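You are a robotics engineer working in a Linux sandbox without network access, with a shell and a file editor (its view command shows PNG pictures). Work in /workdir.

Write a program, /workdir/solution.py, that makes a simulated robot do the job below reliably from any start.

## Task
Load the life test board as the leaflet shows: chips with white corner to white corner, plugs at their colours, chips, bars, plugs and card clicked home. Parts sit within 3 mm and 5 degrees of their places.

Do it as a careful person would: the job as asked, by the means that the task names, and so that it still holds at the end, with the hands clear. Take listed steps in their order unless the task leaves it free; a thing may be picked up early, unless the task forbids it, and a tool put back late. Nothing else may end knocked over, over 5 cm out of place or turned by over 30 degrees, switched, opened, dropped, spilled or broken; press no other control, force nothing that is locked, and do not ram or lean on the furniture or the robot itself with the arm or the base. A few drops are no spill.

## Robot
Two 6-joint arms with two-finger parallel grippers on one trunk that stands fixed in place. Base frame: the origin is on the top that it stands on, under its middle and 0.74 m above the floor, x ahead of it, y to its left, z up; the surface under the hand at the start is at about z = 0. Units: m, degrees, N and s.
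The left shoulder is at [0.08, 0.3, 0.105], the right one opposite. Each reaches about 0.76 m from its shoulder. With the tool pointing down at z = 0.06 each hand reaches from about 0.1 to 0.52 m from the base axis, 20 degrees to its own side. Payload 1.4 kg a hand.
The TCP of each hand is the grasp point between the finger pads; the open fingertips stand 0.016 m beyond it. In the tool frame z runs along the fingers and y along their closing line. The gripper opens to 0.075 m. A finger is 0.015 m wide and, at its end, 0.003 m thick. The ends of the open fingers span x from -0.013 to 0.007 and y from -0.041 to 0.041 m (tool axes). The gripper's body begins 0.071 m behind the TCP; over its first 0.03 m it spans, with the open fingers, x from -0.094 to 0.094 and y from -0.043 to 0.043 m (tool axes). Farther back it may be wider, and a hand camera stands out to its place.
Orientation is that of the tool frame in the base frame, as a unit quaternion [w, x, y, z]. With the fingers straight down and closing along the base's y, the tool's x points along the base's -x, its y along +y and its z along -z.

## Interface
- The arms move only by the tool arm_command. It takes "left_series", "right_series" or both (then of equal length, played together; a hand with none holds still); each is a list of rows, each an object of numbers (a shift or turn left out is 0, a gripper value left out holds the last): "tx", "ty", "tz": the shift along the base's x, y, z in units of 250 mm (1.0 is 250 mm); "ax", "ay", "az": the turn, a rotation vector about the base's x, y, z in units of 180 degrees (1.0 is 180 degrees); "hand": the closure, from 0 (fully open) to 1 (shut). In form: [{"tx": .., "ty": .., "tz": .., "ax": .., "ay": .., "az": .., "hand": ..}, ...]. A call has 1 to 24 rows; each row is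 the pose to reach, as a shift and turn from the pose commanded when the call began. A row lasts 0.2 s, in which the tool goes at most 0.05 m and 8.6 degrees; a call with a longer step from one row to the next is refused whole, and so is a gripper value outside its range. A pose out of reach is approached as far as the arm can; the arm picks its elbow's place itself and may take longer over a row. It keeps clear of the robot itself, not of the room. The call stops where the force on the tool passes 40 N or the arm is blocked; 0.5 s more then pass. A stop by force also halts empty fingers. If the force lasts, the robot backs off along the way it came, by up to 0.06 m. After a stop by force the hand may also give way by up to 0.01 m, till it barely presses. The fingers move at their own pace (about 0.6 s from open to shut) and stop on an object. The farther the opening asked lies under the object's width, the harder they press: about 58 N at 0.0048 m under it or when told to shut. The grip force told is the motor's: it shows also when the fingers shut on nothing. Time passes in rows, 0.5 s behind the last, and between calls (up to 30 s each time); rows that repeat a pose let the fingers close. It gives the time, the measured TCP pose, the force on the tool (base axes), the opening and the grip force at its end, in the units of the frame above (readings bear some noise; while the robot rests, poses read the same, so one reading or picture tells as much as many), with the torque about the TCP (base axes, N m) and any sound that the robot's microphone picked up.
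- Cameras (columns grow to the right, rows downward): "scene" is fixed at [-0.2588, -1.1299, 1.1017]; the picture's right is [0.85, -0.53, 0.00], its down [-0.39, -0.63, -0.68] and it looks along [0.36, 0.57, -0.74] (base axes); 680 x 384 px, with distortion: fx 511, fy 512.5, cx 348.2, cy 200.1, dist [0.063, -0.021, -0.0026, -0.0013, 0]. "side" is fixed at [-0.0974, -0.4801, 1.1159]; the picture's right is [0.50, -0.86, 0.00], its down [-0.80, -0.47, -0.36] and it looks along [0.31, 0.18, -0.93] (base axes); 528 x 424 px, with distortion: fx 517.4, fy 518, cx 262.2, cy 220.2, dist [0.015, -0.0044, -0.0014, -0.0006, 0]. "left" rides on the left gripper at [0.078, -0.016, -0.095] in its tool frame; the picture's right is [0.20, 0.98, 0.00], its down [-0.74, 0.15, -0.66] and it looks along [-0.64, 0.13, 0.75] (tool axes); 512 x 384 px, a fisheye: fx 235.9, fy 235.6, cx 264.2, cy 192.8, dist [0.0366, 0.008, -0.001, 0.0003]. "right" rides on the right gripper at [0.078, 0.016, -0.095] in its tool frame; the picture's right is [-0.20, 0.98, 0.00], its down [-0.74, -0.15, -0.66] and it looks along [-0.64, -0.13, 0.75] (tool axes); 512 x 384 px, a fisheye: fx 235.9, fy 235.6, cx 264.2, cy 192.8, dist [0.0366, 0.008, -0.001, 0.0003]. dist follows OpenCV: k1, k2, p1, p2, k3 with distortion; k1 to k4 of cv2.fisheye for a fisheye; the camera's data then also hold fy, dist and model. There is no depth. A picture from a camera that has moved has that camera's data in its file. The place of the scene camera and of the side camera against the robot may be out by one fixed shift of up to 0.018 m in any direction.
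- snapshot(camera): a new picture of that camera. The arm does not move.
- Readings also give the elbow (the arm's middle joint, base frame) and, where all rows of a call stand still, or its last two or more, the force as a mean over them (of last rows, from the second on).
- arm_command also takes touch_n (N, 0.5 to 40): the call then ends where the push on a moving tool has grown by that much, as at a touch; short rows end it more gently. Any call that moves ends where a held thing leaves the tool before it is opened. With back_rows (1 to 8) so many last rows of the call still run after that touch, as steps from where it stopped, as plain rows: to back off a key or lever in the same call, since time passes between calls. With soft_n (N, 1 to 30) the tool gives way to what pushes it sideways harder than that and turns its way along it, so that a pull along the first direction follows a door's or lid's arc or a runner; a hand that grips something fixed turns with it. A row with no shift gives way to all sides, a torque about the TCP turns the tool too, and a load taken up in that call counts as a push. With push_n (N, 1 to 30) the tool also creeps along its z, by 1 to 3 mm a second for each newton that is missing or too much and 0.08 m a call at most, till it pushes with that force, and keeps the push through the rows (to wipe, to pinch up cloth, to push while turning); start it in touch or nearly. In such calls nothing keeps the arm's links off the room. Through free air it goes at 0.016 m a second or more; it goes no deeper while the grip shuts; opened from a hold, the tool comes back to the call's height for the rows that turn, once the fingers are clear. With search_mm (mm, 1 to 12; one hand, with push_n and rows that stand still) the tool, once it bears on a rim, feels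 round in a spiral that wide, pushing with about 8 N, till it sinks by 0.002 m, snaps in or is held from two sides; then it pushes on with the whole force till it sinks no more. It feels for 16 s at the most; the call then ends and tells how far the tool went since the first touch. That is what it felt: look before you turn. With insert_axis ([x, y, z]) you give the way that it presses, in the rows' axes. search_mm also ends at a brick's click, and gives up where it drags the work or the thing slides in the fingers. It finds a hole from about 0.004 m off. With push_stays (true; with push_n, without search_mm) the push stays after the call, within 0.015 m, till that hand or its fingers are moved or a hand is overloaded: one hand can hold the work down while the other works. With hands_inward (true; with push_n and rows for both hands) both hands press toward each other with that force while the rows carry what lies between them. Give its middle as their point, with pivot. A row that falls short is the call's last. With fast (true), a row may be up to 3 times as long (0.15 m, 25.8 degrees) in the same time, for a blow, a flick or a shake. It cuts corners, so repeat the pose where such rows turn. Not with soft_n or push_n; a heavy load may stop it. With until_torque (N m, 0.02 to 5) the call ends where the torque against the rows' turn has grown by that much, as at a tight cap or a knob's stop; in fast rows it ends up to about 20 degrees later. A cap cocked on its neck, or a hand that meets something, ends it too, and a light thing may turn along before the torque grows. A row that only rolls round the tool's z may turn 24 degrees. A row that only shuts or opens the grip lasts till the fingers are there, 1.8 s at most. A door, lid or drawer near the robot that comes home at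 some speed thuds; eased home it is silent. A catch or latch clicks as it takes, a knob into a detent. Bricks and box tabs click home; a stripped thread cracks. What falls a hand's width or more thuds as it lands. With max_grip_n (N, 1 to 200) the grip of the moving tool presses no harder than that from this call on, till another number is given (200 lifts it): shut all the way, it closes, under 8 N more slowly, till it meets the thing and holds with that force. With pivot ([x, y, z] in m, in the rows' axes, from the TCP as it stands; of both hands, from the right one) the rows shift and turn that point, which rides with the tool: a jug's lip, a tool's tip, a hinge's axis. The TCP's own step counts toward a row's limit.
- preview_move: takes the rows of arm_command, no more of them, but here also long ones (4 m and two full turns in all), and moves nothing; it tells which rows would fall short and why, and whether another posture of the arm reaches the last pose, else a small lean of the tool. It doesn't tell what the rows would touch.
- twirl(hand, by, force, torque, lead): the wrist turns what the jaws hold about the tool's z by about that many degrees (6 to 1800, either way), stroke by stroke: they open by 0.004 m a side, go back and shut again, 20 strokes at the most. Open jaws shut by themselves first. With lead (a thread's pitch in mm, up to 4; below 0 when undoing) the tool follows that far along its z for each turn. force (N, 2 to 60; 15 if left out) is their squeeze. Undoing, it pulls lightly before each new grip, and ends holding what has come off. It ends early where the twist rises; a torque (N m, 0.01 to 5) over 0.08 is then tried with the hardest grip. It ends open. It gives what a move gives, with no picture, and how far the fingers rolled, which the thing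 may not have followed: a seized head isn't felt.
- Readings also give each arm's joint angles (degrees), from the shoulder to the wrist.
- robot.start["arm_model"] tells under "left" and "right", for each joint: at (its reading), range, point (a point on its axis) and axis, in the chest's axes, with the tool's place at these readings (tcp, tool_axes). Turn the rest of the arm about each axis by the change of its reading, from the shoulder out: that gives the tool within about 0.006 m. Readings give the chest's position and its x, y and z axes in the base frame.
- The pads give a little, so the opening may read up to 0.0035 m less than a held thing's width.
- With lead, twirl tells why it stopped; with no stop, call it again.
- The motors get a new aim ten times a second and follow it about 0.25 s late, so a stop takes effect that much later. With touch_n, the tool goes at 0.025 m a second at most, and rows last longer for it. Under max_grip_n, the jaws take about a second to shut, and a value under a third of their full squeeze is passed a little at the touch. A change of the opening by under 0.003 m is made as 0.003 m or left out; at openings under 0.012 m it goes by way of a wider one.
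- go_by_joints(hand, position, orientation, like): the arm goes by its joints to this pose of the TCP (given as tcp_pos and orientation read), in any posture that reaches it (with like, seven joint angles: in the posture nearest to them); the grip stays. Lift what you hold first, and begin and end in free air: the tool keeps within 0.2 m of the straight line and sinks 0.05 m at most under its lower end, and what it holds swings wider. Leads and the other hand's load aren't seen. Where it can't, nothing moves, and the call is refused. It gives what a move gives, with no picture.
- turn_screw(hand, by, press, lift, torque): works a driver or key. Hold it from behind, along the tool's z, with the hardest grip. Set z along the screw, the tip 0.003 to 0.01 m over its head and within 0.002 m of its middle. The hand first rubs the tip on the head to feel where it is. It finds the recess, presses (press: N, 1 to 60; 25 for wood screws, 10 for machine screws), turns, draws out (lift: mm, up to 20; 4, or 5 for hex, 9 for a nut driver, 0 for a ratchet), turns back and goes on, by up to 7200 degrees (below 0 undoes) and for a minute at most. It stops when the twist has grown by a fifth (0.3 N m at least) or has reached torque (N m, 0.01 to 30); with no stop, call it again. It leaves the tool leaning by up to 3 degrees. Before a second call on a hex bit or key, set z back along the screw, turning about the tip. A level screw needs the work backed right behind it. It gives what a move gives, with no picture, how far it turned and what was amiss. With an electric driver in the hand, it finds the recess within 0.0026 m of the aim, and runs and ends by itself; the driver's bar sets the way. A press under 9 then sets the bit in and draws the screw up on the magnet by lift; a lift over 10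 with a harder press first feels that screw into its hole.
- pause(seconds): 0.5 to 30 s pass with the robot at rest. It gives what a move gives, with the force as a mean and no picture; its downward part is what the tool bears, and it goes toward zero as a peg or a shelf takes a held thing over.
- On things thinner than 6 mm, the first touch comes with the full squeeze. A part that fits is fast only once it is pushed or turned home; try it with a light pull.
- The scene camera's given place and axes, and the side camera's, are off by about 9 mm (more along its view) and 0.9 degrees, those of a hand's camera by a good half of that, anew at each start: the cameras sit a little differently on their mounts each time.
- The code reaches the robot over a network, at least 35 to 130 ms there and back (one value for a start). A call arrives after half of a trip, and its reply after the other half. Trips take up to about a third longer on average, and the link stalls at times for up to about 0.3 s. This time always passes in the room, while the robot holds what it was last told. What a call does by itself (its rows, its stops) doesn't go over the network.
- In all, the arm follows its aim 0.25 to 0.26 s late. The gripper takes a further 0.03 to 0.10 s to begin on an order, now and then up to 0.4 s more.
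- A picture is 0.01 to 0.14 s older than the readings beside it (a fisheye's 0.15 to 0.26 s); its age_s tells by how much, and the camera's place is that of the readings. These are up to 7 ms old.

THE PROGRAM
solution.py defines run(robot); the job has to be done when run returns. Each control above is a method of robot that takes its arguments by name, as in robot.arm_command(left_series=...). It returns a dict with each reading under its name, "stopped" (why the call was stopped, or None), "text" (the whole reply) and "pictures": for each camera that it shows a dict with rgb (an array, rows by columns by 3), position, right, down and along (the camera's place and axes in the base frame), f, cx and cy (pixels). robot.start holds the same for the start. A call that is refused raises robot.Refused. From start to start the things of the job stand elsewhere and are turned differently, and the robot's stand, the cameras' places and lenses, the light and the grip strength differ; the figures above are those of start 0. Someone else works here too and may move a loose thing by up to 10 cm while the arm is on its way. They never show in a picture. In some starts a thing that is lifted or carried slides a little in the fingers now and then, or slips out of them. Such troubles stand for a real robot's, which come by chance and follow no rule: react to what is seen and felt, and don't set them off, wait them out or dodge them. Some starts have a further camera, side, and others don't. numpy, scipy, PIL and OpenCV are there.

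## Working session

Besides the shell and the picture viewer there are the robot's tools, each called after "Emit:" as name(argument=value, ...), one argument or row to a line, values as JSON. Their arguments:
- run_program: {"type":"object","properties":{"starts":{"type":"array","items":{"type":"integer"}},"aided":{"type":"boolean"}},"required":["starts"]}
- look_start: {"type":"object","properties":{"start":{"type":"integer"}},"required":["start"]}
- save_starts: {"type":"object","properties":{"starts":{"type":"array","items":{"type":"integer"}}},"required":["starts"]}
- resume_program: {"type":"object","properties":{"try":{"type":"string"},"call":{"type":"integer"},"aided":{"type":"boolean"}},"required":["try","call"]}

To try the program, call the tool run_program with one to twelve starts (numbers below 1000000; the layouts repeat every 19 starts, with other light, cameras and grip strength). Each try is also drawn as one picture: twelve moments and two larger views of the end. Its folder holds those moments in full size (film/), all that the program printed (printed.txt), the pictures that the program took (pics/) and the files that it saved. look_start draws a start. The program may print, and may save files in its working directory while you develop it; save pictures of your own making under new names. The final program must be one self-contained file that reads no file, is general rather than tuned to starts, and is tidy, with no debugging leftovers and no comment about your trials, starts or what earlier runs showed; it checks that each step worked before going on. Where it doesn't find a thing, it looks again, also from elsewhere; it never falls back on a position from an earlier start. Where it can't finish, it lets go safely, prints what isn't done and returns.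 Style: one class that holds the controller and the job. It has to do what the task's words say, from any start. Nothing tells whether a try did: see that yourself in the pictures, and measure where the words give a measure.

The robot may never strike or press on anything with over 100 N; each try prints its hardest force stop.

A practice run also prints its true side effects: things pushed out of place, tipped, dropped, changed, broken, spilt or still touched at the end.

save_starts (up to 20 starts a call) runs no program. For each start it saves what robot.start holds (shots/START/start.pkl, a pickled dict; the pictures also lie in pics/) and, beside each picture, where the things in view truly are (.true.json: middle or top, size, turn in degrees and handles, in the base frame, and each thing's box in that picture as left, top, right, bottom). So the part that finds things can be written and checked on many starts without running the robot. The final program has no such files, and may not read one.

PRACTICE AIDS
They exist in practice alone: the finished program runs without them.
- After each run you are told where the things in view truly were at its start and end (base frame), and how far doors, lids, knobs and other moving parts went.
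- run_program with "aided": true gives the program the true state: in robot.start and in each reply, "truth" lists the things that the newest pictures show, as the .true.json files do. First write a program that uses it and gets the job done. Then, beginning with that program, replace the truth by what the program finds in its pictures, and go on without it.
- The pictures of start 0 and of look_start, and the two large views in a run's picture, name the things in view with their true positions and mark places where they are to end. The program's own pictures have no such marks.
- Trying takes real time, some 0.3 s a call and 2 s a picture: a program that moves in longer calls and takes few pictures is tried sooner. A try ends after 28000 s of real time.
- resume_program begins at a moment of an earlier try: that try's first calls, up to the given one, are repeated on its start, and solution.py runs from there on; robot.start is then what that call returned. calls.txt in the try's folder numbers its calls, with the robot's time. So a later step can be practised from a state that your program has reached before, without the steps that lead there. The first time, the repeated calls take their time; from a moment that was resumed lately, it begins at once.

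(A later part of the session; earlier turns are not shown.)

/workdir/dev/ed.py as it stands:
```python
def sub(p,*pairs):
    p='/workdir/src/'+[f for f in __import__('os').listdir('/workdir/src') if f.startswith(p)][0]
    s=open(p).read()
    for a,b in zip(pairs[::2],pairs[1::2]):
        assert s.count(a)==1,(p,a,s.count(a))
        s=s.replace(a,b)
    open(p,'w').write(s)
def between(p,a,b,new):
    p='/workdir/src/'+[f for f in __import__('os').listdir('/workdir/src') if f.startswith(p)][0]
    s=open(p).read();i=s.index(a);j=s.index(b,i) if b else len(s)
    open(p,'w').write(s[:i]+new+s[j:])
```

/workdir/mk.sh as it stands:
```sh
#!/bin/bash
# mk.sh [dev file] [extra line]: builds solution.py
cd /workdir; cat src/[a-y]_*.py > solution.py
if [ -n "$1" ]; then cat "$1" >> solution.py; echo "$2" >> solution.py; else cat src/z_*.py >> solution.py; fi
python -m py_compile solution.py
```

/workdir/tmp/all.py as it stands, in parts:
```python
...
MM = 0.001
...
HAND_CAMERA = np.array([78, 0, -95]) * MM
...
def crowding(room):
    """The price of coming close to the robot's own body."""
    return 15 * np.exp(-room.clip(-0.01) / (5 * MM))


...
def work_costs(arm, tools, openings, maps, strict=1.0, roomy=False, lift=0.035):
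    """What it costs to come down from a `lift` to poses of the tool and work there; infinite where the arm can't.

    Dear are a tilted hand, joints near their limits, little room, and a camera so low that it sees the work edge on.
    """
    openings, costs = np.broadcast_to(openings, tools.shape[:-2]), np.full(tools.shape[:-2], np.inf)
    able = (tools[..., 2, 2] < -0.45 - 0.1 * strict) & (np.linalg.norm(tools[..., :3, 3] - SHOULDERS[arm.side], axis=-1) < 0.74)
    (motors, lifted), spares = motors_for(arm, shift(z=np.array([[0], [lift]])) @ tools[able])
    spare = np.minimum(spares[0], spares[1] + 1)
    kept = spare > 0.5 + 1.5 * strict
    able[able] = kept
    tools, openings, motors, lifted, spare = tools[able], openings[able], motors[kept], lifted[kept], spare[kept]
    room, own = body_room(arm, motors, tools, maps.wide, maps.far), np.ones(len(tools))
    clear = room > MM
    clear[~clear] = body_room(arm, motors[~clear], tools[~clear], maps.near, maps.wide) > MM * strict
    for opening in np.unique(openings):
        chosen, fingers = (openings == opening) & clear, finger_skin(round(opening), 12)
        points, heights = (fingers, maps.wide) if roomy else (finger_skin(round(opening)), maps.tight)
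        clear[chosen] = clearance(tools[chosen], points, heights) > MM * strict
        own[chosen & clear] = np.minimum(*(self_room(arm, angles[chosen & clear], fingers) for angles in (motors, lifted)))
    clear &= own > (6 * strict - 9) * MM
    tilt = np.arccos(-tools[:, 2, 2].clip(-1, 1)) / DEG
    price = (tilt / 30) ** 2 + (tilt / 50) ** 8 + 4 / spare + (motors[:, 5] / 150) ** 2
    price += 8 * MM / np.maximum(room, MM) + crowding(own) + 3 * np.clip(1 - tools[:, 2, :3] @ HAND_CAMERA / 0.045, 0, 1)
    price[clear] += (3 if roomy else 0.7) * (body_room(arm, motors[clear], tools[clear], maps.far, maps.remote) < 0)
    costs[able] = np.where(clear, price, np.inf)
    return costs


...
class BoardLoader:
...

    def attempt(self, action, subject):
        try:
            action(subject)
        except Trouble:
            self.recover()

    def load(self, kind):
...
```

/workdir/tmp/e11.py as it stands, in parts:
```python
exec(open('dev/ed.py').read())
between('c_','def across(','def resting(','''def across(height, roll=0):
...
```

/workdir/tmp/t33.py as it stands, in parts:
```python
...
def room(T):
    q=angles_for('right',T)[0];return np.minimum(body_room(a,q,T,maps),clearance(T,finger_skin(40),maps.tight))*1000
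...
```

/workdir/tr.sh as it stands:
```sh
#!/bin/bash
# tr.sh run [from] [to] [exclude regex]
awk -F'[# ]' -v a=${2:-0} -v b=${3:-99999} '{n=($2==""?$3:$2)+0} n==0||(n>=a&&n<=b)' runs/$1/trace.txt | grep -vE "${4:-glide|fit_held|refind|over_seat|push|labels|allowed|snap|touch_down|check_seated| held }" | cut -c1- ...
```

Emit:
resume_program(
  try="039_start197",
  call=1129,
  aided=true,
)

```text
start 197: the program ran to its end; ended at 1818 s after 78 calls; force stops 0; side effects: none; picture: runs/041_start197/film.png
truly, at the start (base frame, m): heat sink middle [0.205, 0.159, 0.013], turned -116.0 degrees; heat sink middle [0.385, -0.303, 0.013], turned -175.0 degrees; heat sink middle [0.368, -0.108, 0.013], turned -59.0 degrees; ceramic chip middle [0.239, 0.025, 0.017], turned -99.0 degrees; clamp bar middle [0.365, -0.665, 0.006], turned -178.0 degrees; red load plug middle [0.307, -0.679, 0.007], turned -175.0 degrees; ceramic chip middle [0.228, -0.049, 0.017], turned -99.0 degrees; clamp bar middle [0.25, -0.586, 0.006], turned 53.0 degrees; yellow load plug middle [0.086, -0.566, 0.018], turned -88.0 degrees; ceramic chip middle [0.217, -0.123, 0.017], turned -99.0 degrees; clamp bar middle [0.251, -0.678, 0.006], turned -172.0 degrees; white load plug middle [0.037, -0.587, 0.007], turned 174.0 degrees; pattern card middle [0.381, -0.533, 0.032], turned -107.0 degrees; board leaflet middle [0.562, -0.448, 0.133], turned -83.0 degrees; card block middle [0.382, -0.532, 0.007], turned -107.0 degrees; chip stand middle [0.228, -0.049, 0.006], turned -99.0 degrees
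truly, at the end (base frame, m): heat sink middle [0.256, -0.43, 0.045], turned 90.0 degrees; heat sink middle [0.256, -0.35, 0.045], turned -90.0 degrees; heat sink middle [0.257, -0.27, 0.045], turned -90.0 degrees; ceramic chip middle [0.256, -0.43, 0.028], turned -90.0 degrees; clamp bar middle [0.256, -0.27, 0.064], turned -90.0 degrees; red load plug middle [0.307, -0.679, 0.007], turned -175.0 degrees; ceramic chip middle [0.256, -0.35, 0.028], turned -90.0 degrees; clamp bar middle [0.256, -0.35, 0.064], turned 90.0 degrees; yellow load plug middle [0.086, -0.566, 0.018], turned -88.0 degrees; ceramic chip middle [0.256, -0.27, 0.028], turned -90.0 degrees; clamp bar middle [0.256, -0.43, 0.064], turned -90.0 degrees; white load plug middle [0.037, -0.587, 0.007], turned 174.0 degrees; pattern card middle [0.381, -0.533, 0.032], turned -107.0 degrees; plug carrier middle [0.088, -0.621, 0.005], turned -88.0 degrees
```

Emit:
resume_program(
  try="039_start200",
  call=715,
  aided=true,
)

```text
start 200: the program ran to its end; ended at 1080 s after 64 calls; force stops 0; side effects: none; picture: runs/042_start200/film.png
truly, at the start (base frame, m): heat sink middle [0.102, 0.028, 0.013], turned -7.0 degrees; heat sink middle [0.389, -0.129, 0.013], turned -67.0 degrees; heat sink middle [0.293, 0.095, 0.013], turned 103.0 degrees; ceramic chip middle [0.185, 0.18, 0.017], turned -90.0 degrees; clamp bar middle [0.271, -0.473, 0.006], turned -85.0 degrees; red load plug middle [0.027, -0.485, 0.007], turned -33.0 degrees; ceramic chip middle [0.185, 0.105, 0.017], turned -90.0 degrees; clamp bar middle [0.329, -0.55, 0.006], turned -117.0 degrees; yellow load plug middle [0.139, -0.358, 0.007], turned -36.0 degrees; ceramic chip middle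 [0.185, 0.03, 0.017], turned -90.0 degrees; clamp bar middle [0.241, -0.651, 0.006], turned -168.0 degrees; white load plug middle [0.107, -0.549, 0.007], turned 111.0 degrees; pattern card middle [0.321, -0.383, 0.032], turned -81.0 degrees; card block middle [0.32, -0.382, 0.007], turned -81.0 degrees; board leaflet middle [0.563, -0.221, 0.133], turned -93.0 degrees; chip stand middle [0.185, 0.105, 0.006], turned -90.0 degrees
truly, at the end (base frame, m): heat sink middle [0.256, -0.28, 0.045], turned 90.0 degrees; heat sink middle [0.256, -0.2, 0.045], turned -90.0 degrees; heat sink middle [0.256, -0.12, 0.045], turned 90.0 degrees; ceramic chip middle [0.256, -0.12, 0.028], turned -90.0 degrees; clamp bar middle [0.271, -0.473, 0.006], turned -85.0 degrees; red load plug middle [0.027, -0.485, 0.007], turned -33.0 degrees; ceramic chip middle [0.256, -0.2, 0.028], turned -89.0 degrees; clamp bar middle [0.329, -0.55, 0.006], turned -117.0 degrees; yellow load plug middle [0.139, -0.358, 0.007], turned -36.0 degrees; ceramic chip middle [0.256, -0.28, 0.028], turned -90.0 degrees; clamp bar middle [0.241, -0.651, 0.006], turned -168.0 degrees; white load plug middle [0.107, -0.549, 0.007], turned 111.0 degrees; pattern card middle [0.321, -0.383, 0.032], turned -81.0 degrees; plug carrier middle [0.18, -0.485, 0.005], turned -90.0 degrees
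```

Emit:
resume_program(
  try="039_start197",
  call=1861,
  aided=true,
)

```text
start 197: the program ran to its end; ended at 3092 s after 189 calls; force stops 0; side effects: none; picture: runs/043_start197/film.png
truly, at the start (base frame, m): heat sink middle [0.205, 0.159, 0.013], turned -116.0 degrees; heat sink middle [0.385, -0.303, 0.013], turned -175.0 degrees; heat sink middle [0.368, -0.108, 0.013], turned -59.0 degrees; ceramic chip middle [0.239, 0.025, 0.017], turned -99.0 degrees; clamp bar middle [0.365, -0.665, 0.006], turned -178.0 degrees; red load plug middle [0.307, -0.679, 0.007], turned -175.0 degrees; ceramic chip middle [0.228, -0.049, 0.017], turned -99.0 degrees; clamp bar middle [0.25, -0.586, 0.006], turned 53.0 degrees; yellow load plug middle [0.086, -0.566, 0.018], turned -88.0 degrees; ceramic chip middle [0.217, -0.123, 0.017], turned -99.0 degrees; clamp bar middle [0.251, -0.678, 0.006], turned -172.0 degrees; white load plug middle [0.037, -0.587, 0.007], turned 174.0 degrees; pattern card middle [0.381, -0.533, 0.032], turned -107.0 degrees; board leaflet middle [0.562, -0.448, 0.133], turned -83.0 degrees; card block middle [0.382, -0.532, 0.007], turned -107.0 degrees; chip stand middle [0.228, -0.049, 0.006], turned -99.0 degrees
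truly, at the end (base frame, m): heat sink middle [0.256, -0.43, 0.045], turned 90.0 degrees; heat sink middle [0.256, -0.35, 0.045], turned -90.0 degrees; heat sink middle [0.257, -0.27, 0.045], turned -90.0 degrees; clamp bar middle [0.256, -0.27, 0.064], turned -90.0 degrees; red load plug middle [0.189, -0.269, 0.033], turned -91.0 degrees; clamp bar middle [0.147, 0.059, 0.008], turned 61.0 degrees; yellow load plug middle [0.18, -0.494, 0.031], turned -90.0 degrees; clamp bar middle [0.256, -0.43, 0.064], turned -90.0 degrees; white load plug middle [0.19, -0.43, 0.033], turned -90.0 degrees; pattern card middle [0.241, -0.677, 0.005], turned -105.0 degrees; plug carrier middle [0.088, -0.621, 0.005], turned -88.0 degrees
```

```bash
cd /workdir; for r in 040_start196 041_start197 042_start200 043_start197; do python kk.py $r:0:9999 | cut -c1-600; done; W=170 ./tr.sh 043_start197 1861 2060 "glide|labels|fit_held|over_seat|refind" | head -70; W=170 ./tr.sh 040_start196 900 1100 "glide|labels|fit_held|over_seat|refind|push|touch" | head
```

```text
040_start196 #927wh(79,-160,7,y30) reach #938wh(78,-161,7,y29) reach #946wh(79,-161,7,y29) reach #949wh(79,-161,7,y29) >T #978wh(295,157,7,y180) moved #990wh(293,153,7,y-180) moved #998wh(295,144,7,y177) moved #1006wh(295,145,7,y179) >S OK
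041_start197 #1129cl(135,-94,8,y61,SIDE) >T #1160cl(295,175,0,y90) >S OK
042_start200 #715he(225,4,22,y-45,SIDE) >T #741he(295,175,0,y30) >S OK
043_start197 #1861pa(440,-681,3,y94,SIDE) gone sv #1936pa(278,-534,3,y-68,SIDE)inf shove #1948pa(248,-566,3,y-47,SIDE)inf shove #1958pa(274,-585,3,y-56,SIDE)inf shove #1968pa(232,-615,3,y-40,SIDE)inf shove #1978pa(207,-666,3,y-16,SIDE) noclose #1993pa(205,-673,3,y-11,SIDE) regrip #1998pa(207,-636,3,y-64,SIDE)inf shove #2009pa(211,-593,3,y-73,SIDE)inf shove #2019pa(216,-613,3,y-89,SIDE)inf shove #2029pa(220,-643,3,y-79,SIDE)inf shove #2039pa(205,-636,3,y-83,SIDE)inf shove
#1861 t0 plan pattern card (440,-681,3,y94,SIDE) price 34.7 right skew0 open54 w44 tilt 31>31 to (323,-595,3,y180,SIDE) spot
#1936 t2878 survey board (239,-349,0,y-90) leaflet (558,-456,0,y-83) chi(255,-429,23,y-90)0.91 chi(255,-269,23,y-90)0.84 chi(255,-349,23,y-90)0.83 hea(255,-429,32,y-90)0.
#1936 t2878 plan pattern card (278,-534,3,y-68,SIDE) price inf left
#1936 t2878 plan_shove pattern card ('right', 17, array([-28., -48.]))
#1948 t2915 plan pattern card (248,-566,3,y-47,SIDE) price inf left
#1948 t2915 plan_shove pattern card ('right', 7, array([42., -35.]))
#1958 t2934 plan pattern card (274,-585,3,y-56,SIDE) price inf left
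#1958 t2934 plan_shove pattern card ('right', 11, array([-52., -19.]))
#1968 t2953 plan pattern card (232,-615,3,y-40,SIDE) price inf left
#1968 t2953 plan_shove pattern card ('right', 0, array([-42., -35.]))
#1978 t2970 plan pattern card (207,-666,3,y-16,SIDE) price 100.3 right skew30 open69 w44 tilt 31>31 to (354,-581,3,y-150,SIDE) spot
#1992 TROUBLE Trouble("the fingers didn't close on the part") < attempt step pick
#1993 t2989 plan pattern card (205,-673,3,y-11,SIDE) price 89.1 right skew30 open69 w44 tilt 38>48 to (255,-483,18,y-90) seat
#1997 TROUBLE Trouble('the part needs another grip') < attempt step pick
#1998 t2999 plan pattern card (207,-636,3,y-64,SIDE) price inf left
#1998 t2999 plan_shove pattern card ('right', 8, array([10., 54.]))
#2009 t3017 plan pattern card (211,-593,3,y-73,SIDE) price inf left
#2009 t3017 plan_shove pattern card ('right', 17, array([10., -54.]))
#2019 t3035 plan pattern card (216,-613,3,y-89,SIDE) price inf left
#2019 t3035 plan_shove pattern card ('right', 7, array([28., -48.]))
#2029 t3053 plan pattern card (220,-643,3,y-79,SIDE) price inf left
#2029 t3053 plan_shove pattern card ('right', 14, array([-42., 35.]))
#2039 t3071 plan pattern card (205,-636,3,y-83,SIDE) price inf left
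#2039 t3071 plan_shove pattern card ('right', 22, array([55., 0.]))
END cpu 73 missing [0, 0, 1, 0, 0, 0, 1]
#927 t0 plan white plug (79,-160,7,y30) price 42.5 left skew0 open38 w28 tilt 14>14 to (383,245,7,y-90) spot
 #935 arm_command {'left hand out of reach, approached as far as the arm can': "row 2 (row 2: the arm would meet the robot's body; short by 0.004 m and 0.0 degrees)"}
#938 t1543 plan white plug (78,-161,7,y29) price 49.5 left skew11 open40 w28 tilt 0>0 to (383,280,7,y-90) spot
 #943 arm_command {'left hand out of reach, approached as far as the arm can': "row 1 (row 1: the arm would meet the robot's body; short by 0.012 m and 1.0 degrees)"}
#946 t1557 plan white plug (79,-161,7,y29) price 51.3 left skew0 open38 w28 tilt 7>7 to (313,175,7,y-90) spot
 #947 arm_command {'left hand out of reach, approached as far as the arm can': "row 4 (row 4: the arm would meet the robot's body; short by 0.004 m and 0.0 degrees)"}
#949 TROUBLE Trouble('a pose is out of reach') < attempt step pick go_to travel send
#949 t1567 plan white plug (79,-161,7,y29) price 55.3 right skew15 open43 w28 tilt 14>14 to (381,-411,7,y-60) spot
#967 t1605 plan white plug (78,-160,7,y29) price 25.5 right held w28 tilt 14>14 to (295,157,7,y180) spot
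#978 t1629 plan white plug (295,157,7,y180) price 15.8 left skew0 open44 w26 tilt 49>41 to (189,-130,18,y90) seat
```

```bash
cd /workdir && W=170 ./tr.sh 040_start196 978 1030 "labels" | head -42; grep -c "has moved" runs/03[4-9]*/trace.txt | grep -v ":0"
```

```text
#978 t1629 glide touch off [0.4 0.1 -1.6] rot [-0.1 -0. 0.] F [-1.6, -3.8, -0.3]
#978 t1629 plan white plug (295,157,7,y180) price 15.8 left skew0 open44 w26 tilt 49>41 to (189,-130,18,y90) seat
#985 t1656 refind moved 14.1 (294,144,4,y178) dz-2.7 0.71
#986 t1657 glide free off [0.6 1.6 0.8] rot [-0.1 0.1 -0.] F [1.4, 0.8, 0.7]
#987 t1658 glide free off [0.9 1.5 0.6] rot [-0.2 0.1 -0.] F [1.7, 1.8, -0.5]
#989 t1659 refind moved 9.8 (293,153,7,y-180) dz-0.2 0.74
#989 TROUBLE Trouble('the part has moved') < attempt step pick
#990 t1661 glide touch off [0.9 0.2 0.2] rot [-0.4 -0. 0.3] F [-0.2, 0.0, -1.0]
#990 t1661 plan white plug (293,153,7,y-180) price 21.4 left skew0 open44 w26 tilt 42>48 to (189,-130,18,y90) seat
#993 t1670 refind moved 1.4 (293,153,7,y180) dz-0.4 0.81
#994 t1671 glide free off [1.6 -0.6 1.6] rot [-0.3 -0. 0.1] F [-1.0, 0.0, 0.4]
#995 t1672 glide free off [-0.4 -0.5 0.7] rot [-0.1 -0. 0.1] F [0.0, -0.2, 0.7]
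#997 t1673 refind moved 11.1 (295,144,4,y177) dz-2.9 0.80
#997 TROUBLE Trouble('the part has moved') < attempt step pick
#998 t1674 glide touch off [0.7 -0.6 -0.5] rot [-0.3 -0. 0.4] F [-0.3, -0.2, 0.0]
#998 t1674 plan white plug (295,144,7,y177) price 22.6 left skew0 open44 w26 tilt 42>48 to (189,-130,18,y90) seat
#1001 t1683 refind moved 9.8 (293,153,6,y180) dz-0.7 0.79
#1002 t1684 glide free off [0.9 -1. 0.3] rot [-0.2 0. 0.3] F [3.2, -0.9, 0.3]
#1003 t1685 glide free off [0.5 -0.3 -0.3] rot [-0.1 0.1 0.3] F [-1.1, -0.4, 1.1]
#1005 t1686 refind moved 9.4 (295,145,4,y179) dz-2.9 0.71
#1005 TROUBLE Trouble('the part has moved') < attempt step pick
#1006 t1688 glide touch off [-0. -1. -0.5] rot [-0.2 -0.1 0.5] F [-1.3, 0.0, -1.4]
#1006 t1688 plan white plug (295,145,7,y179) price 21.6 left skew0 open44 w26 tilt 42>48 to (189,-130,18,y90) seat
#1009 t1696 refind moved 7.0 (293,150,5,y-179) dz-2.0 0.77
#1010 t1697 glide free off [-1. -0.7 0.5] rot [0.3 -0.1 -0.] F [2.6, 1.1, 1.1]
#1011 t1698 glide free off [0.1 0.3 0.3] rot [0.2 -0. -0.1] F [-0.7, -0.2, 1.2]
#1013 t1699 refind moved 1.4 (294,149,5,y180) dz-1.8 0.73
#1014 t1700 glide free off [-0.8 -0.1 -0.3] rot [-0. -0.2 0.3] F [-0.4, 0.2, 0.3]
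#1015 t1701 glide free off [0. 0.2 -0.6] rot [0.1 -0. -0.3] F [0.2, 0.9, 1.2]
#1016 t1702 glide touch off [0.1 -0.6 1.] rot [-0.1 -0.1 0.2] F [-0.1, 1.0, 0.4]
#1018 t1704 glide touch off [1.1 0.1 -0.8] rot [-0.4 -0.1 0.2] F [-1.2, -0.1, -1.1]
#1020 t1706 fit_held [-0.2 0.8 -0.2 -0. -0.3 0.1] w25.1 m0.88
#1020 t1706 plan white plug (294,149,7,y180) price 12.5 left held w26 tilt 42>48 to (189,-130,18,y90) seat
#1023 t1718 fit_held [-0.2 0.9 0.5 0.6 -0.3 0.2] w25.0 m0.94
#1023 t1718 over_seat [0.9 3.3 72.9 2. 1.2 0.6] m0.94
#1024 t1719 glide free off [-0.1 1. -0.4] rot [0.1 -0.3 -0.5] F [-0.7, -0.1, 0.1]
#1025 t1721 glide free off [-0.6 -0.3 -0.] rot [-0. 0.2 0.2] F [0.0, 0.6, 0.3]
#1027 t1722 fit_held [-0.2 0.9 0.4 0.5 -0.3 0.1] w25.0 m0.96
#1027 t1722 over_seat [-0. 0.2 16.2 -0.5 -0.1 -0.2] m0.96
#1028 t1723 glide free off [-0.5 -0. -2.1] rot [0.2 -0.1 0.3] F [-0.2, -3.4, -0.9]
#1029 t1724 glide free off [0.5 0.5 -1.9] rot [0.2 0. 0.1] F [0.5, -0.9, -0.5]
#1030 t1725 glide touch off [-0.4 -0.5 4.4] rot [-0.2 0.1 -0.] F [0.5, 0.3, 2.1]
runs/036_start164/trace.txt:1
runs/038_start189/trace.txt:2
```

```bash
cd /workdir && cat > tmp/e1.py <<'EOF'
exec(open('dev/ed.py').read())
sub('g_', """    price += 8 * MM / np.maximum(room, MM) + crowding(own) + 3 * np.clip(1 - tools[:, 2, :3] @ HAND_CAMERA / 0.045, 0, 1)
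""", """    price += 8 * MM / np.maximum(room, MM) + crowding(own)
    price += (0 if laying else 3) * np.clip(1 - tools[:, 2, :3] @ HAND_CAMERA / 0.05, 0, 1)
""", """    Dear are a tilted hand, joints near their limits, little room, and a camera so low that it sees the work edge on.
""", """    Dear are a tilted hand, joints near their limits, little room, and a camera so low that it sees the work edge on.
    `laying` a part on the table needs no good view, but more room.
""")
import re
for f in ('g_map','o_plan','p_job'):
    s=open(f'src/{f}.py').read();open(f'src/{f}.py','w').write(s.replace('roomy','laying'))
EOF
python tmp/e1.py; grep -n laying src/*.py | cut -c1-170; cat src/d_vision.py
```

```text
src/g_map.py:119:def work_costs(arm, tools, openings, maps, strict=1.0, laying=False, lift=0.035):
src/g_map.py:123:    `laying` a part on the table needs no good view, but more room.
src/g_map.py:137:        points, heights = (fingers, maps.wide) if laying else (finger_skin(round(opening)), maps.tight)
src/g_map.py:144:    price += (0 if laying else 3) * np.clip(1 - tools[:, 2, :3] @ HAND_CAMERA / 0.05, 0, 1)
src/g_map.py:145:    price[clear] += (3 if laying else 0.7) * (body_room(arm, motors[clear], tools[clear], maps.far, maps.remote) < 0)
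src/o_plan.py:42:        return np.concatenate([self.prices(maps, some[:, None] @ tools, widths + PICK_GAP, laying=True)
src/p_job.py:103:        costs = work_costs(arm, places @ part.grip, part.width + PICK_GAP, self.maps(arm, part), 0, laying=True)
# ---------------------------------------------------------------- pictures

def project(view, points):
    """Pixels of points given in the camera's frame."""
    x, y, z = points[..., 0], points[..., 1], points[..., 2]
    k = view.dist
    if view.fisheye:
        radius = np.hypot(x, y) + 1e-12
        angle = np.arctan2(radius, z)
        a2 = angle * angle
        scale = angle * (1 + a2 * (k[0] + a2 * (k[1] + a2 * (k[2] + a2 * k[3])))) / radius
        x, y = x * scale, y * scale
    else:
        x, y = x / np.maximum(z, 1e-3), y / np.maximum(z, 1e-3)
        r2 = np.minimum(x * x + y * y, 2.0)
        scale = 1 + r2 * (k[0] + r2 * (k[1] + r2 * k[4]))
        x, y = (x * scale + 2 * k[2] * x * y + k[3] * (r2 + 2 * x * x),
                y * scale + 2 * k[3] * x * y + k[2] * (r2 + 2 * y * y))
    return np.stack([x, y], -1) * view.focal + view.centre


def rays_of(view, pixels):
    """Unit rays in the camera's frame through pixels."""
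    aim = flat = (np.asarray(pixels, float) - view.centre) / view.focal
    for _ in range(7):
        if view.fisheye:
            angle = np.linalg.norm(flat, axis=-1, keepdims=True)
            rays = np.concatenate([unit(flat) * np.sin(angle), np.cos(angle)], -1)
        else:
            rays = unit(np.concatenate([flat, np.ones_like(flat[..., :1])], -1))
        flat = flat + 0.9 * (aim - (project(view, rays) - view.centre) / view.focal)
    return rays


def sample(image, pixels, method=cv2.INTER_LINEAR):
    """Values of an image at pixels in an array of any shape; nothing outside it. Bytes count from 0 to 1."""
    flat = pixels.reshape(-1, 2).astype(np.float32)
    padded = np.r_[flat, np.zeros((1024 - len(flat) % 1024, 2), np.float32)].reshape(-1, 1024, 2)
    values = cv2.remap(image, padded, None, method) / np.float32(255 if image.dtype == np.uint8 else 1)
    return values.reshape(-1, *image.shape[2:])[:len(flat)].reshape(*pixels.shape[:-1], *image.shape[2:])


def tone(rgb, table):
    """Brightness, red against green and green against blue, all relative to the table's colour."""
    r, g, b = np.moveaxis(np.log(rgb / table + 0.06) - np.log(1.06), -1, 0)
    return np.stack([(r + g + b) / 3, r - g, g - b], -1)


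def make_view(picture, place):
    """A picture ready for use, taken by a camera at `place`: each pixel has a share of each paint."""
    rgb = picture["rgb"].astype(np.float32)
    view = Record(place=place, focal=np.array([picture["f"], picture.get("fy", picture["f"])]),
                  centre=np.array([picture["cx"], picture["cy"]]), fisheye=picture.get("model") == "fisheye",
                  dist=np.array(picture.get("dist", np.zeros(5))), blockers=[])
    grid = np.stack(np.meshgrid(np.arange(rgb.shape[1]), np.arange(rgb.shape[0])), -1)
    view.usable = np.ones(rgb.shape[:2], np.float32)
    if view.fisheye:
        view.usable[np.linalg.norm(grid - view.centre, axis=-1) > 250] = 0
    view.usable[:2] = view.usable[-2:] = view.usable[:, :2] = view.usable[:, -2:] = 0
    smooth = cv2.GaussianBlur(rgb, (0, 0), 0.6)
    view.table = table_colour(view, smooth[::4, ::4], grid[::4, ::4])
    view.light = (rgb / np.float32(view.table[1])) ** GAMMA
    tones = tone(smooth, view.table).astype(np.float32)
    likeness = np.array([paint_likeness(tones, *np.float32(line)) for line in PAINTS.values()])
    view.shares = np.uint8(255.5 * (likeness / (likeness.max(0) + np.float32(0.005))) ** 2)
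    view.bright = tones[..., 0] > 0.15
    return view


def paint_likeness(tones, *line):
    """Up to 1 for tones on a paint's line, which is twice as wide at its shaded end."""
    *line, width = line
    least = np.inf
    for first, second in zip(line, line[1:]):
        way, offset = (second - first) / width, (tones - first) / width
        along = offset @ way
        share = np.clip(along / (way @ way), 0, 1)
        gap = np.einsum("...i,...i", offset, offset) - share * (2 * along - share * (way @ way))
        least = np.minimum(least, gap / (1 + share) ** 2)
    return (1 + least / 6) ** np.float32(-4)


def table_colour(view, rgb, pixels):
    """The commonest tan among the pixels that look at the work area."""
    rays = rays_of(view, pixels) @ view.place[:3, :3].T
    spots = view.place[:3, 3] - rays * (view.place[2, 3] / np.minimum(rays[..., 2:], -1e-3))
    tan = (np.abs(tone(rgb, np.array([1.14, 1, 0.65]) * rgb[..., 1:2] + 1e-3)[..., 1:]) < (0.12, 0.2)).all(-1)
    tan &= rgb[..., 1] > 55
    near = tan & (np.abs(spots[..., 0] - 0.25) < 0.25) & (np.abs(spots[..., 1]) < 0.7)
    colours = rgb[near if near.sum() > 100 else tan if tan.any() else ~tan]
    colour = np.median(colours, 0)
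    for _ in range(3):
        close = (np.abs(tone(colours, colour)) < (0.2, 0.05, 0.08)).all(-1)
        colour = np.median(colours[close], 0) if close.any() else colour
    return colour


def open_share(view, paints):
    """Each pixel's share of some paints, where the fingers aren't in the way."""
    return view.shares[[PAINT_CODES[paint] for paint in paints]].sum(0, np.float32) * view.open / 255


def share_of(view, paints, pixels):
    """For each row of pixels, the share of that row's paint."""
    shares = np.zeros(pixels.shape[:-1], np.float32)
    for paint in np.unique(paints[paints >= 0]):
        shares[paints == paint] = sample(view.shares[paint], pixels[paints == paint])
    return shares


def visible_edges(view, body, place, others, clear=2.0):
    """The edge points of a shape that show in the picture, with the paint on each side. Sharp steps are `lone`."""
    points = apply(place, body.points)
    pixels = project(view, points)
    along = project(view, points + 1e-4 * body.tangents @ place[:3, :3].T) - pixels
    chosen = np.flatnonzero((sample(view.usable, pixels) > 0.99) & (np.linalg.norm(along, axis=1) > 0.01))
    across = unit(along[chosen])[:, ::-1] * (1, -1)
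    probes = pixels[chosen, None] + across[:, None] * np.array([-clear, -0.25, 0.25, clear])[:, None]
    hit = cast([(body, place)] + others + view.blockers, rays_of(view, probes.reshape(-1, 2)))
    depth, item, solid, paint = (v.reshape(-1, 4) for v in (hit.depth, hit.item, hit.solid, hit.paint))
    normal = hit.normal.reshape(-1, 4, 3)
    alike = (paint[:, 1:] == paint[:, :-1]) & (np.abs(normal[:, 1:] - normal[:, :-1]).sum(-1) < 0.3)
    distance = np.linalg.norm(points[chosen], axis=1)
    own = (item[:, 1:3] == 0) & (solid[:, 1:3] == body.owners[chosen, None])
    good = (own & (np.abs(depth[:, 1:3] - distance[:, None]) < 0.015 * distance[:, None])).any(1)
    good &= (depth[:, 1:3].min(1) > 0.985 * distance) & (paint != -2).all(1) & ~alike[:, 1]
    rounded = (own & (paint[:, 1:3] == PAINT_CODES["metal"])).any(1)
    return Record(index=chosen[good], paints=paint[good][:, 1:3], lone=(alike[:, 0] & alike[:, 2] & ~rounded)[good])


def find_edges(view, pixels, across, edges, reach):
    """How far each edge lies from its pixel along `across`, and how clearly it shows there."""
    steps = np.arange(-reach - 2.5, reach + 2.6, 0.5)
    line = pixels[:, None] + across[:, None] * steps[:, None]
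    offsets = steps[5:-5]

    def sides(profile):
        means = (profile[:, :-3] + profile[:, 1:-2] + profile[:, 2:-1] + profile[:, 3:]) / 4
        return means[:, :len(offsets)], means[:, -len(offsets):]

    if reach > 2:
        first = sides(share_of(view, edges.paints[:, 0], line))
        second = sides(share_of(view, edges.paints[:, 1], line))
        known = np.maximum((edges.paints >= 0).sum(1, keepdims=True), 1)
        score = (first[0] - first[1] + second[1] - second[0]) / known
        best = (score * np.exp(-0.5 * (offsets / reach) ** 2)).argmax(1)
        return offsets[best], np.clip(score[np.arange(len(best)), best] - 0.15, 0, 0.5) * 2
    along = across[:, None, ::-1] * (1, -1)
    profile = sum(sample(view.light, line + k * along, cv2.INTER_CUBIC) for k in (-1, 0, 1)) / 3
    slope = profile[:, 6:-4] - profile[:, 4:-6] + profile[:, 7:-3] - profile[:, 3:-7]
    strength = np.linalg.norm(slope, axis=-1)
    best = (strength[:, 1:-1] * np.exp(-0.125 * (offsets[1:-1] / reach) ** 2)).argmax(1) + 1
    before, peak, after = (strength[np.arange(len(best)), best + k] for k in (-1, 0, 1))
    found = offsets[best] + 0.25 * (after - before) / np.maximum(2 * peak - before - after, 1e-6)
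    clear = (peak >= before) & (peak >= after) & edges.lone
    level = np.linalg.norm(profile[np.arange(len(best)), best + 5], axis=-1) + 0.01
    return np.where(clear, found, 0), clear * np.clip((peak / level ** (1 - 1 / GAMMA) / GAMMA - 0.06) / 0.25, 0, 1)


def fit(view, body, place, sigma, others=(), reaches=(8, 6, 4, 3, 2, 2, 1.5), prior=None):
    """The pose in the camera's frame that lays a shape's edges on the picture's.

    It starts at `place` and is drawn towards `prior`, of which `sigma` is the spread in the shape's axes.
    """
    prior = place if prior is None else prior
    edges, result = None, Record(place=place, matched=0.0, count=0, information=np.zeros((6, 6)))
    for step, reach in enumerate(reaches):
        if step % 2 == 0 or edges is None:
            edges = visible_edges(view, body, place, list(others))
        if len(edges.index) < 8:
            return result
        local, tangents = body.points[edges.index], body.tangents[edges.index]
        pixels = project(view, apply(place, local))
        moved = np.stack([project(view, apply(place, local + 1e-5 * e)) - pixels for e in np.eye(3)], -1) / 1e-5
        across = unit(np.einsum("nij,nj->ni", moved, tangents))[:, ::-1] * (1, -1)
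        offsets, weights = find_edges(view, pixels, across, edges, reach)
        slope = np.einsum("ni,nij->nj", across, moved)
        jacobian = np.c_[slope, np.cross(local, slope)]
        gap, twist = to_twist(inverse(place) @ prior), np.zeros(6)
        noise = 0.5 if reach <= 2 else 0.35 * reach
        for scale in (3, 2, 1.4, 1, 1):
            errors = offsets - jacobian @ twist
            robust = weights / (1 + (errors / (scale * noise)) ** 2) ** 2 / noise ** 2
            information = jacobian.T @ (jacobian * robust[:, None])
            twist = np.linalg.solve(information + np.diag(sigma ** -2.0),
                                    jacobian.T @ (robust * offsets) + gap / sigma ** 2)
        place = place @ from_twist(twist)
        agree = (np.abs(errors) < 0.8) & (weights > 0.1)
        telling = edges.lone & (edges.paints[:, 0] != edges.paints[:, 1])
        result = Record(place=place, matched=agree[telling].mean() if telling.any() else 0.0, count=agree.sum(),
                        information=information, edges=edges, pixels=pixels + across * offsets[:, None],
                        across=across, weights=weights, errors=errors)
    return result


def surface_spots(view, body, place, others=(), limit=400):
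    """Points on the seen faces of a shape with their paints, and points just outside its outline.

    White that doesn't face up is marked as shaded, since it may take on the table's colour.
    """
    pixels = project(view, apply(place, body.corners))
    low, high = pixels.min(0), pixels.max(0)
    rim = 0.12 * np.sqrt((high - low).prod()) + 1
    step = np.sqrt((high - low + 2 * rim).prod() / (2 * limit))
    grid = np.stack(np.meshgrid(*(np.arange(a - rim, b + rim, step) for a, b in zip(low, high))), -1)
    rays = rays_of(view, grid.reshape(-1, 2))
    hit = cast([(body, place)] + list(others), rays)
    inside = (hit.item == 0) & (hit.paint >= 0)
    size = 2 * int(round(rim / step)) + 1
    around = cv2.dilate(inside.reshape(grid.shape[:2]).astype(np.uint8), np.ones((size, size), np.uint8))
    outside = (around.ravel() > 0) & (hit.item < 0)
    back, shaded = inverse(place), (hit.paint == PAINT_CODES["white"]) & (hit.normal @ view.place[2, :3] < 0.4)
    return Record(points=apply(back, rays[inside] * hit.depth[inside, None]), paints=hit.paint[inside], shaded=shaded[inside],
                  outside=apply(back, rays[outside] * np.linalg.norm(apply(place, body.corners.mean(0)))))


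def camera_place(picture):
    axes = np.c_[picture["right"], picture["down"], picture["along"]]
    return pose(Rotation.from_matrix(axes).as_matrix(), picture["position"])
```

```bash
cd /workdir && cat > tmp/e1.py <<'EOF'
exec(open('dev/ed.py').read())
sub('d_', """        result = Record(place=place, matched=agree[telling].mean() if telling.any() else 0.0, count=agree.sum(),
                        information=information, edges=edges, pixels=pixels + across * offsets[:, None],
                        across=across, weights=weights, errors=errors)
""", """        matched = agree[telling].mean() if telling.any() else 0.0
        result = Record(place=place, matched=matched, count=agree.sum(), information=information)
""", "    edges, result = None, Record(", "    result = Record(", "step % 2 == 0 or edges is None", "step % 2 == 0")
sub('p_', '''    def attempt(self, action, subject):
        try:
            action(subject)
        except Trouble:
''', '''    def attempt(self, action, subject):
        """Runs an action, and recovers if it fails or if a fit in it breaks down."""
        try:
            action(subject)
        except (Trouble, ValueError):
''')
EOF
python tmp/e1.py; ./mk.sh; cat > tmp/lint.py <<'EOF'
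import ast,re,collections
s=open('solution.py').read();t=ast.parse(s);W=collections.Counter(re.findall(r'\w+',s))
names=[n.name for n in ast.walk(t) if isinstance(n,(ast.FunctionDef,ast.ClassDef))]+[x.id for n in t.body if isinstance(n,ast.Assign) for g in n.targets for x in ast.walk(g) if isinstance(x,ast.Name)]
loads=collections.Counter([n.id for n in ast.walk(t) if isinstance(n,ast.Name) and isinstance(n.ctx,ast.Load)]+[n.attr for n in ast.walk(t) if isinstance(n,ast.Attribute) and isinstance(n.ctx,ast.Load)])
print('unused',[n for n in names if not loads[n]])
print('fields',{k.arg for n in ast.walk(t) if isinstance(n,ast.Call) and getattr(n.func,'id','')=='Record' for k in n.keywords if k.arg and not re.search(r'\.'+k.arg+r'\b',s)})
for f in ast.walk(t):
    if isinstance(f,ast.FunctionDef):
        L={n.id for n in ast.walk(f) if isinstance(n,ast.Name) and isinstance(n.ctx,ast.Load)}
        u=[a for a in {n.id for n in ast.walk(f) if isinstance(n,ast.Name) and isinstance(n.ctx,ast.Store)}|{a.arg for a in f.args.args} if a not in L and a!='_']
        if u: print(f.name,u)
        for a,d in zip(f.args.args[::-1],f.args.defaults[::-1]):
            i=[x.arg for x in f.args.args if x.arg!='self'].index(a.arg)
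            if not any(isinstance(c,ast.Call) and (getattr(c.func,'id','')==f.name or getattr(c.func,'attr','')==f.name) and (len(c.args)>i or any(isinstance(x,ast.Starred) for x in c.args) or any(k.arg in(a.arg,None) for k in c.keywords)) for c in ast.walk(t)): print('default only',f.name,a.arg)
l=[len(x) for x in s.splitlines()];print(len(l),max(l),[sum(x>k for x in l) for k in (110,120,125)])
EOF
python tmp/lint.py
```

```text
unused ['run', '__init__']
fields {'weight', 'price'}
default only visible_edges clear
default only hand_pose pitch
fit_held ['self']
1875 130 [136, 31, 9]
```

```bash
cd /workdir && awk 'length>120{print FILENAME":"FNR": "$0}' src/*.py | sed 's#src/##; s/_[a-z]*\.py//'
```

```text
c:49:     return shape(finger_solids(1, opening) + finger_solids(-1, opening) + [box(-42, 0, 100, 130, -130, -60, "hidden")], 2)
c:57:     back, pitch, depth, slide = combinations((0, 180), [p for p in np.arange(-16, 17) * 6.9 if abs(p) < tilt], depths, slides)
c:59:     tools = frame @ shift(slide * MM, 0, lift * MM) @ turn("z", back) @ turn("y", 180 - pitch) @ shift(-MM, 0, (depth - 16) * MM)
c:88:                   mouth=mouth * MM, dip=dip * MM, entry=entry * MM, twins=turn("z", [0] if name == "chip" else [0, 180]),
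c:120:                  mouth=3.5, falls=[resting(9, "x", 180)], leans=[("x", 77, 14), ("y", 77, 14)], entry=2.7, catch=0.7, looks=0.992)
c:126:                  mouth=40.5, falls=[resting(26, "x", 180), resting(22, "y", 90, 13)], leans=[("x", 70, 3), ("y", 50, 2)],
c:182:     return shift(*goal[:2]) @ turn("z", np.arctan2(change[1, 0], change[0, 0]) / DEG) @ shift(*-middle[:2]) @ resting_place
d:212:     return Record(points=apply(back, rays[inside] * hit.depth[inside, None]), paints=hit.paint[inside], shaded=shaded[inside],
e:136:     """The best fit of a resting part near where it is thought to be, for a camera that may be higher or lower than told."""
f:93:     """A posture at a bearing and a distance from an arm's foot that looks over the table from above everything on it."""
g:22:                     for z, span, sides in ((16, (-5.2, 0), (0, 3)), (-60, (-90, -50), (3.4, 26.8)))), "dark") for sign in (1, -1)]
g:50:         heights = cv2.dilate(heights, cv2.getStructuringElement(cv2.MORPH_CROSS if step % 2 else cv2.MORPH_RECT, (3, 3)))
g:88:     cores = [beyond(mast - 33, z - 72), beyond(ahead - 27, aside - 94, z - 58), beyond(np.hypot(ahead, aside) - 12, z - 140)]
g:126:     able = (tools[..., 2, 2] < -0.45 - 0.1 * strict) & (np.linalg.norm(tools[..., :3, 3] - SHOULDERS[arm.side], axis=-1) < 0.74)
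g:139:         own[chosen & clear] = np.minimum(*(self_room(arm, angles[chosen & clear], fingers) for angles in (motors, lifted)))
g:205:     """The poses, openings and prices to take a part with: square on, or askew or leaning so that the fingers turn it."""
m:56:         return {arm.side + "_series": [dict(zip(("tx", "ty", "tz", "ax", "ay", "az"), move), **grip) for move in moves.tolist()]}
m:95:             self.reading = self.robot.go_by_joints(hand=arm.side, position=tool[:3, 3].tolist(), orientation=[w, x, y, z])
m:103:         """Goes straight to a pose of the tool, allowing for the joints' friction and sag. In `free` air it learns both."""
m:154:         """Parks the other arm and travels to a height over a pose of the tool, with the fingers no wider than need be."""
n:43:         pixels = project(view, apply(found.place @ shift(np.array(STATIONS) * MM), np.c_[x, y + LABEL_Y, 0 * x + PCB] * MM))
n:99:             for blob in blobs(view, kind, [kind.paint], lit & ~outline_mask(view, known, 3, (kind.paint, "any", "paper"))):
n:148:         views = [self.view_of(pictures.pop(arm.side), arm) for arm in self.arms] + [*map(self.view_of, pictures.values())]
n:159:         room = np.minimum(body_room(arm, postures, tools, maps.far, maps.far), clearance(tools, finger_skin(75), maps.far))
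n:175:         """Pictures of a spot, or else of the board, with the wrist turned this way and that; then all round an arm's foot."""
n:177:         reach = np.clip(np.hypot(x, y) - 0.1, 0.19, 0.35) if spot is None else np.clip(np.hypot(x, y) + 0.03, 0.19, 0.48)
n:203:         self.work_area += [*apply(self.board, BOARD.corners), *(middle_of(part) for part in self.parts if part.score > 0.5)]
o:35:         """For each arm, the costs of poses of the tool. After setbacks they are shaken, so that other ways get tried."""
o:46:         """Where a part's way may end, and the price of each grip there: in a seat or, if it has fallen, tipped upright."""
o:76:         """The next move of a loose or held part: the arm, the grip, and a seat or a place on the table. None if there is none."""
p:205:             if not part.fast and (kind is CARD or kind.posts and foot_height(kind, self.over_seat(arm, seat)[1]) > 4 * MM):
```

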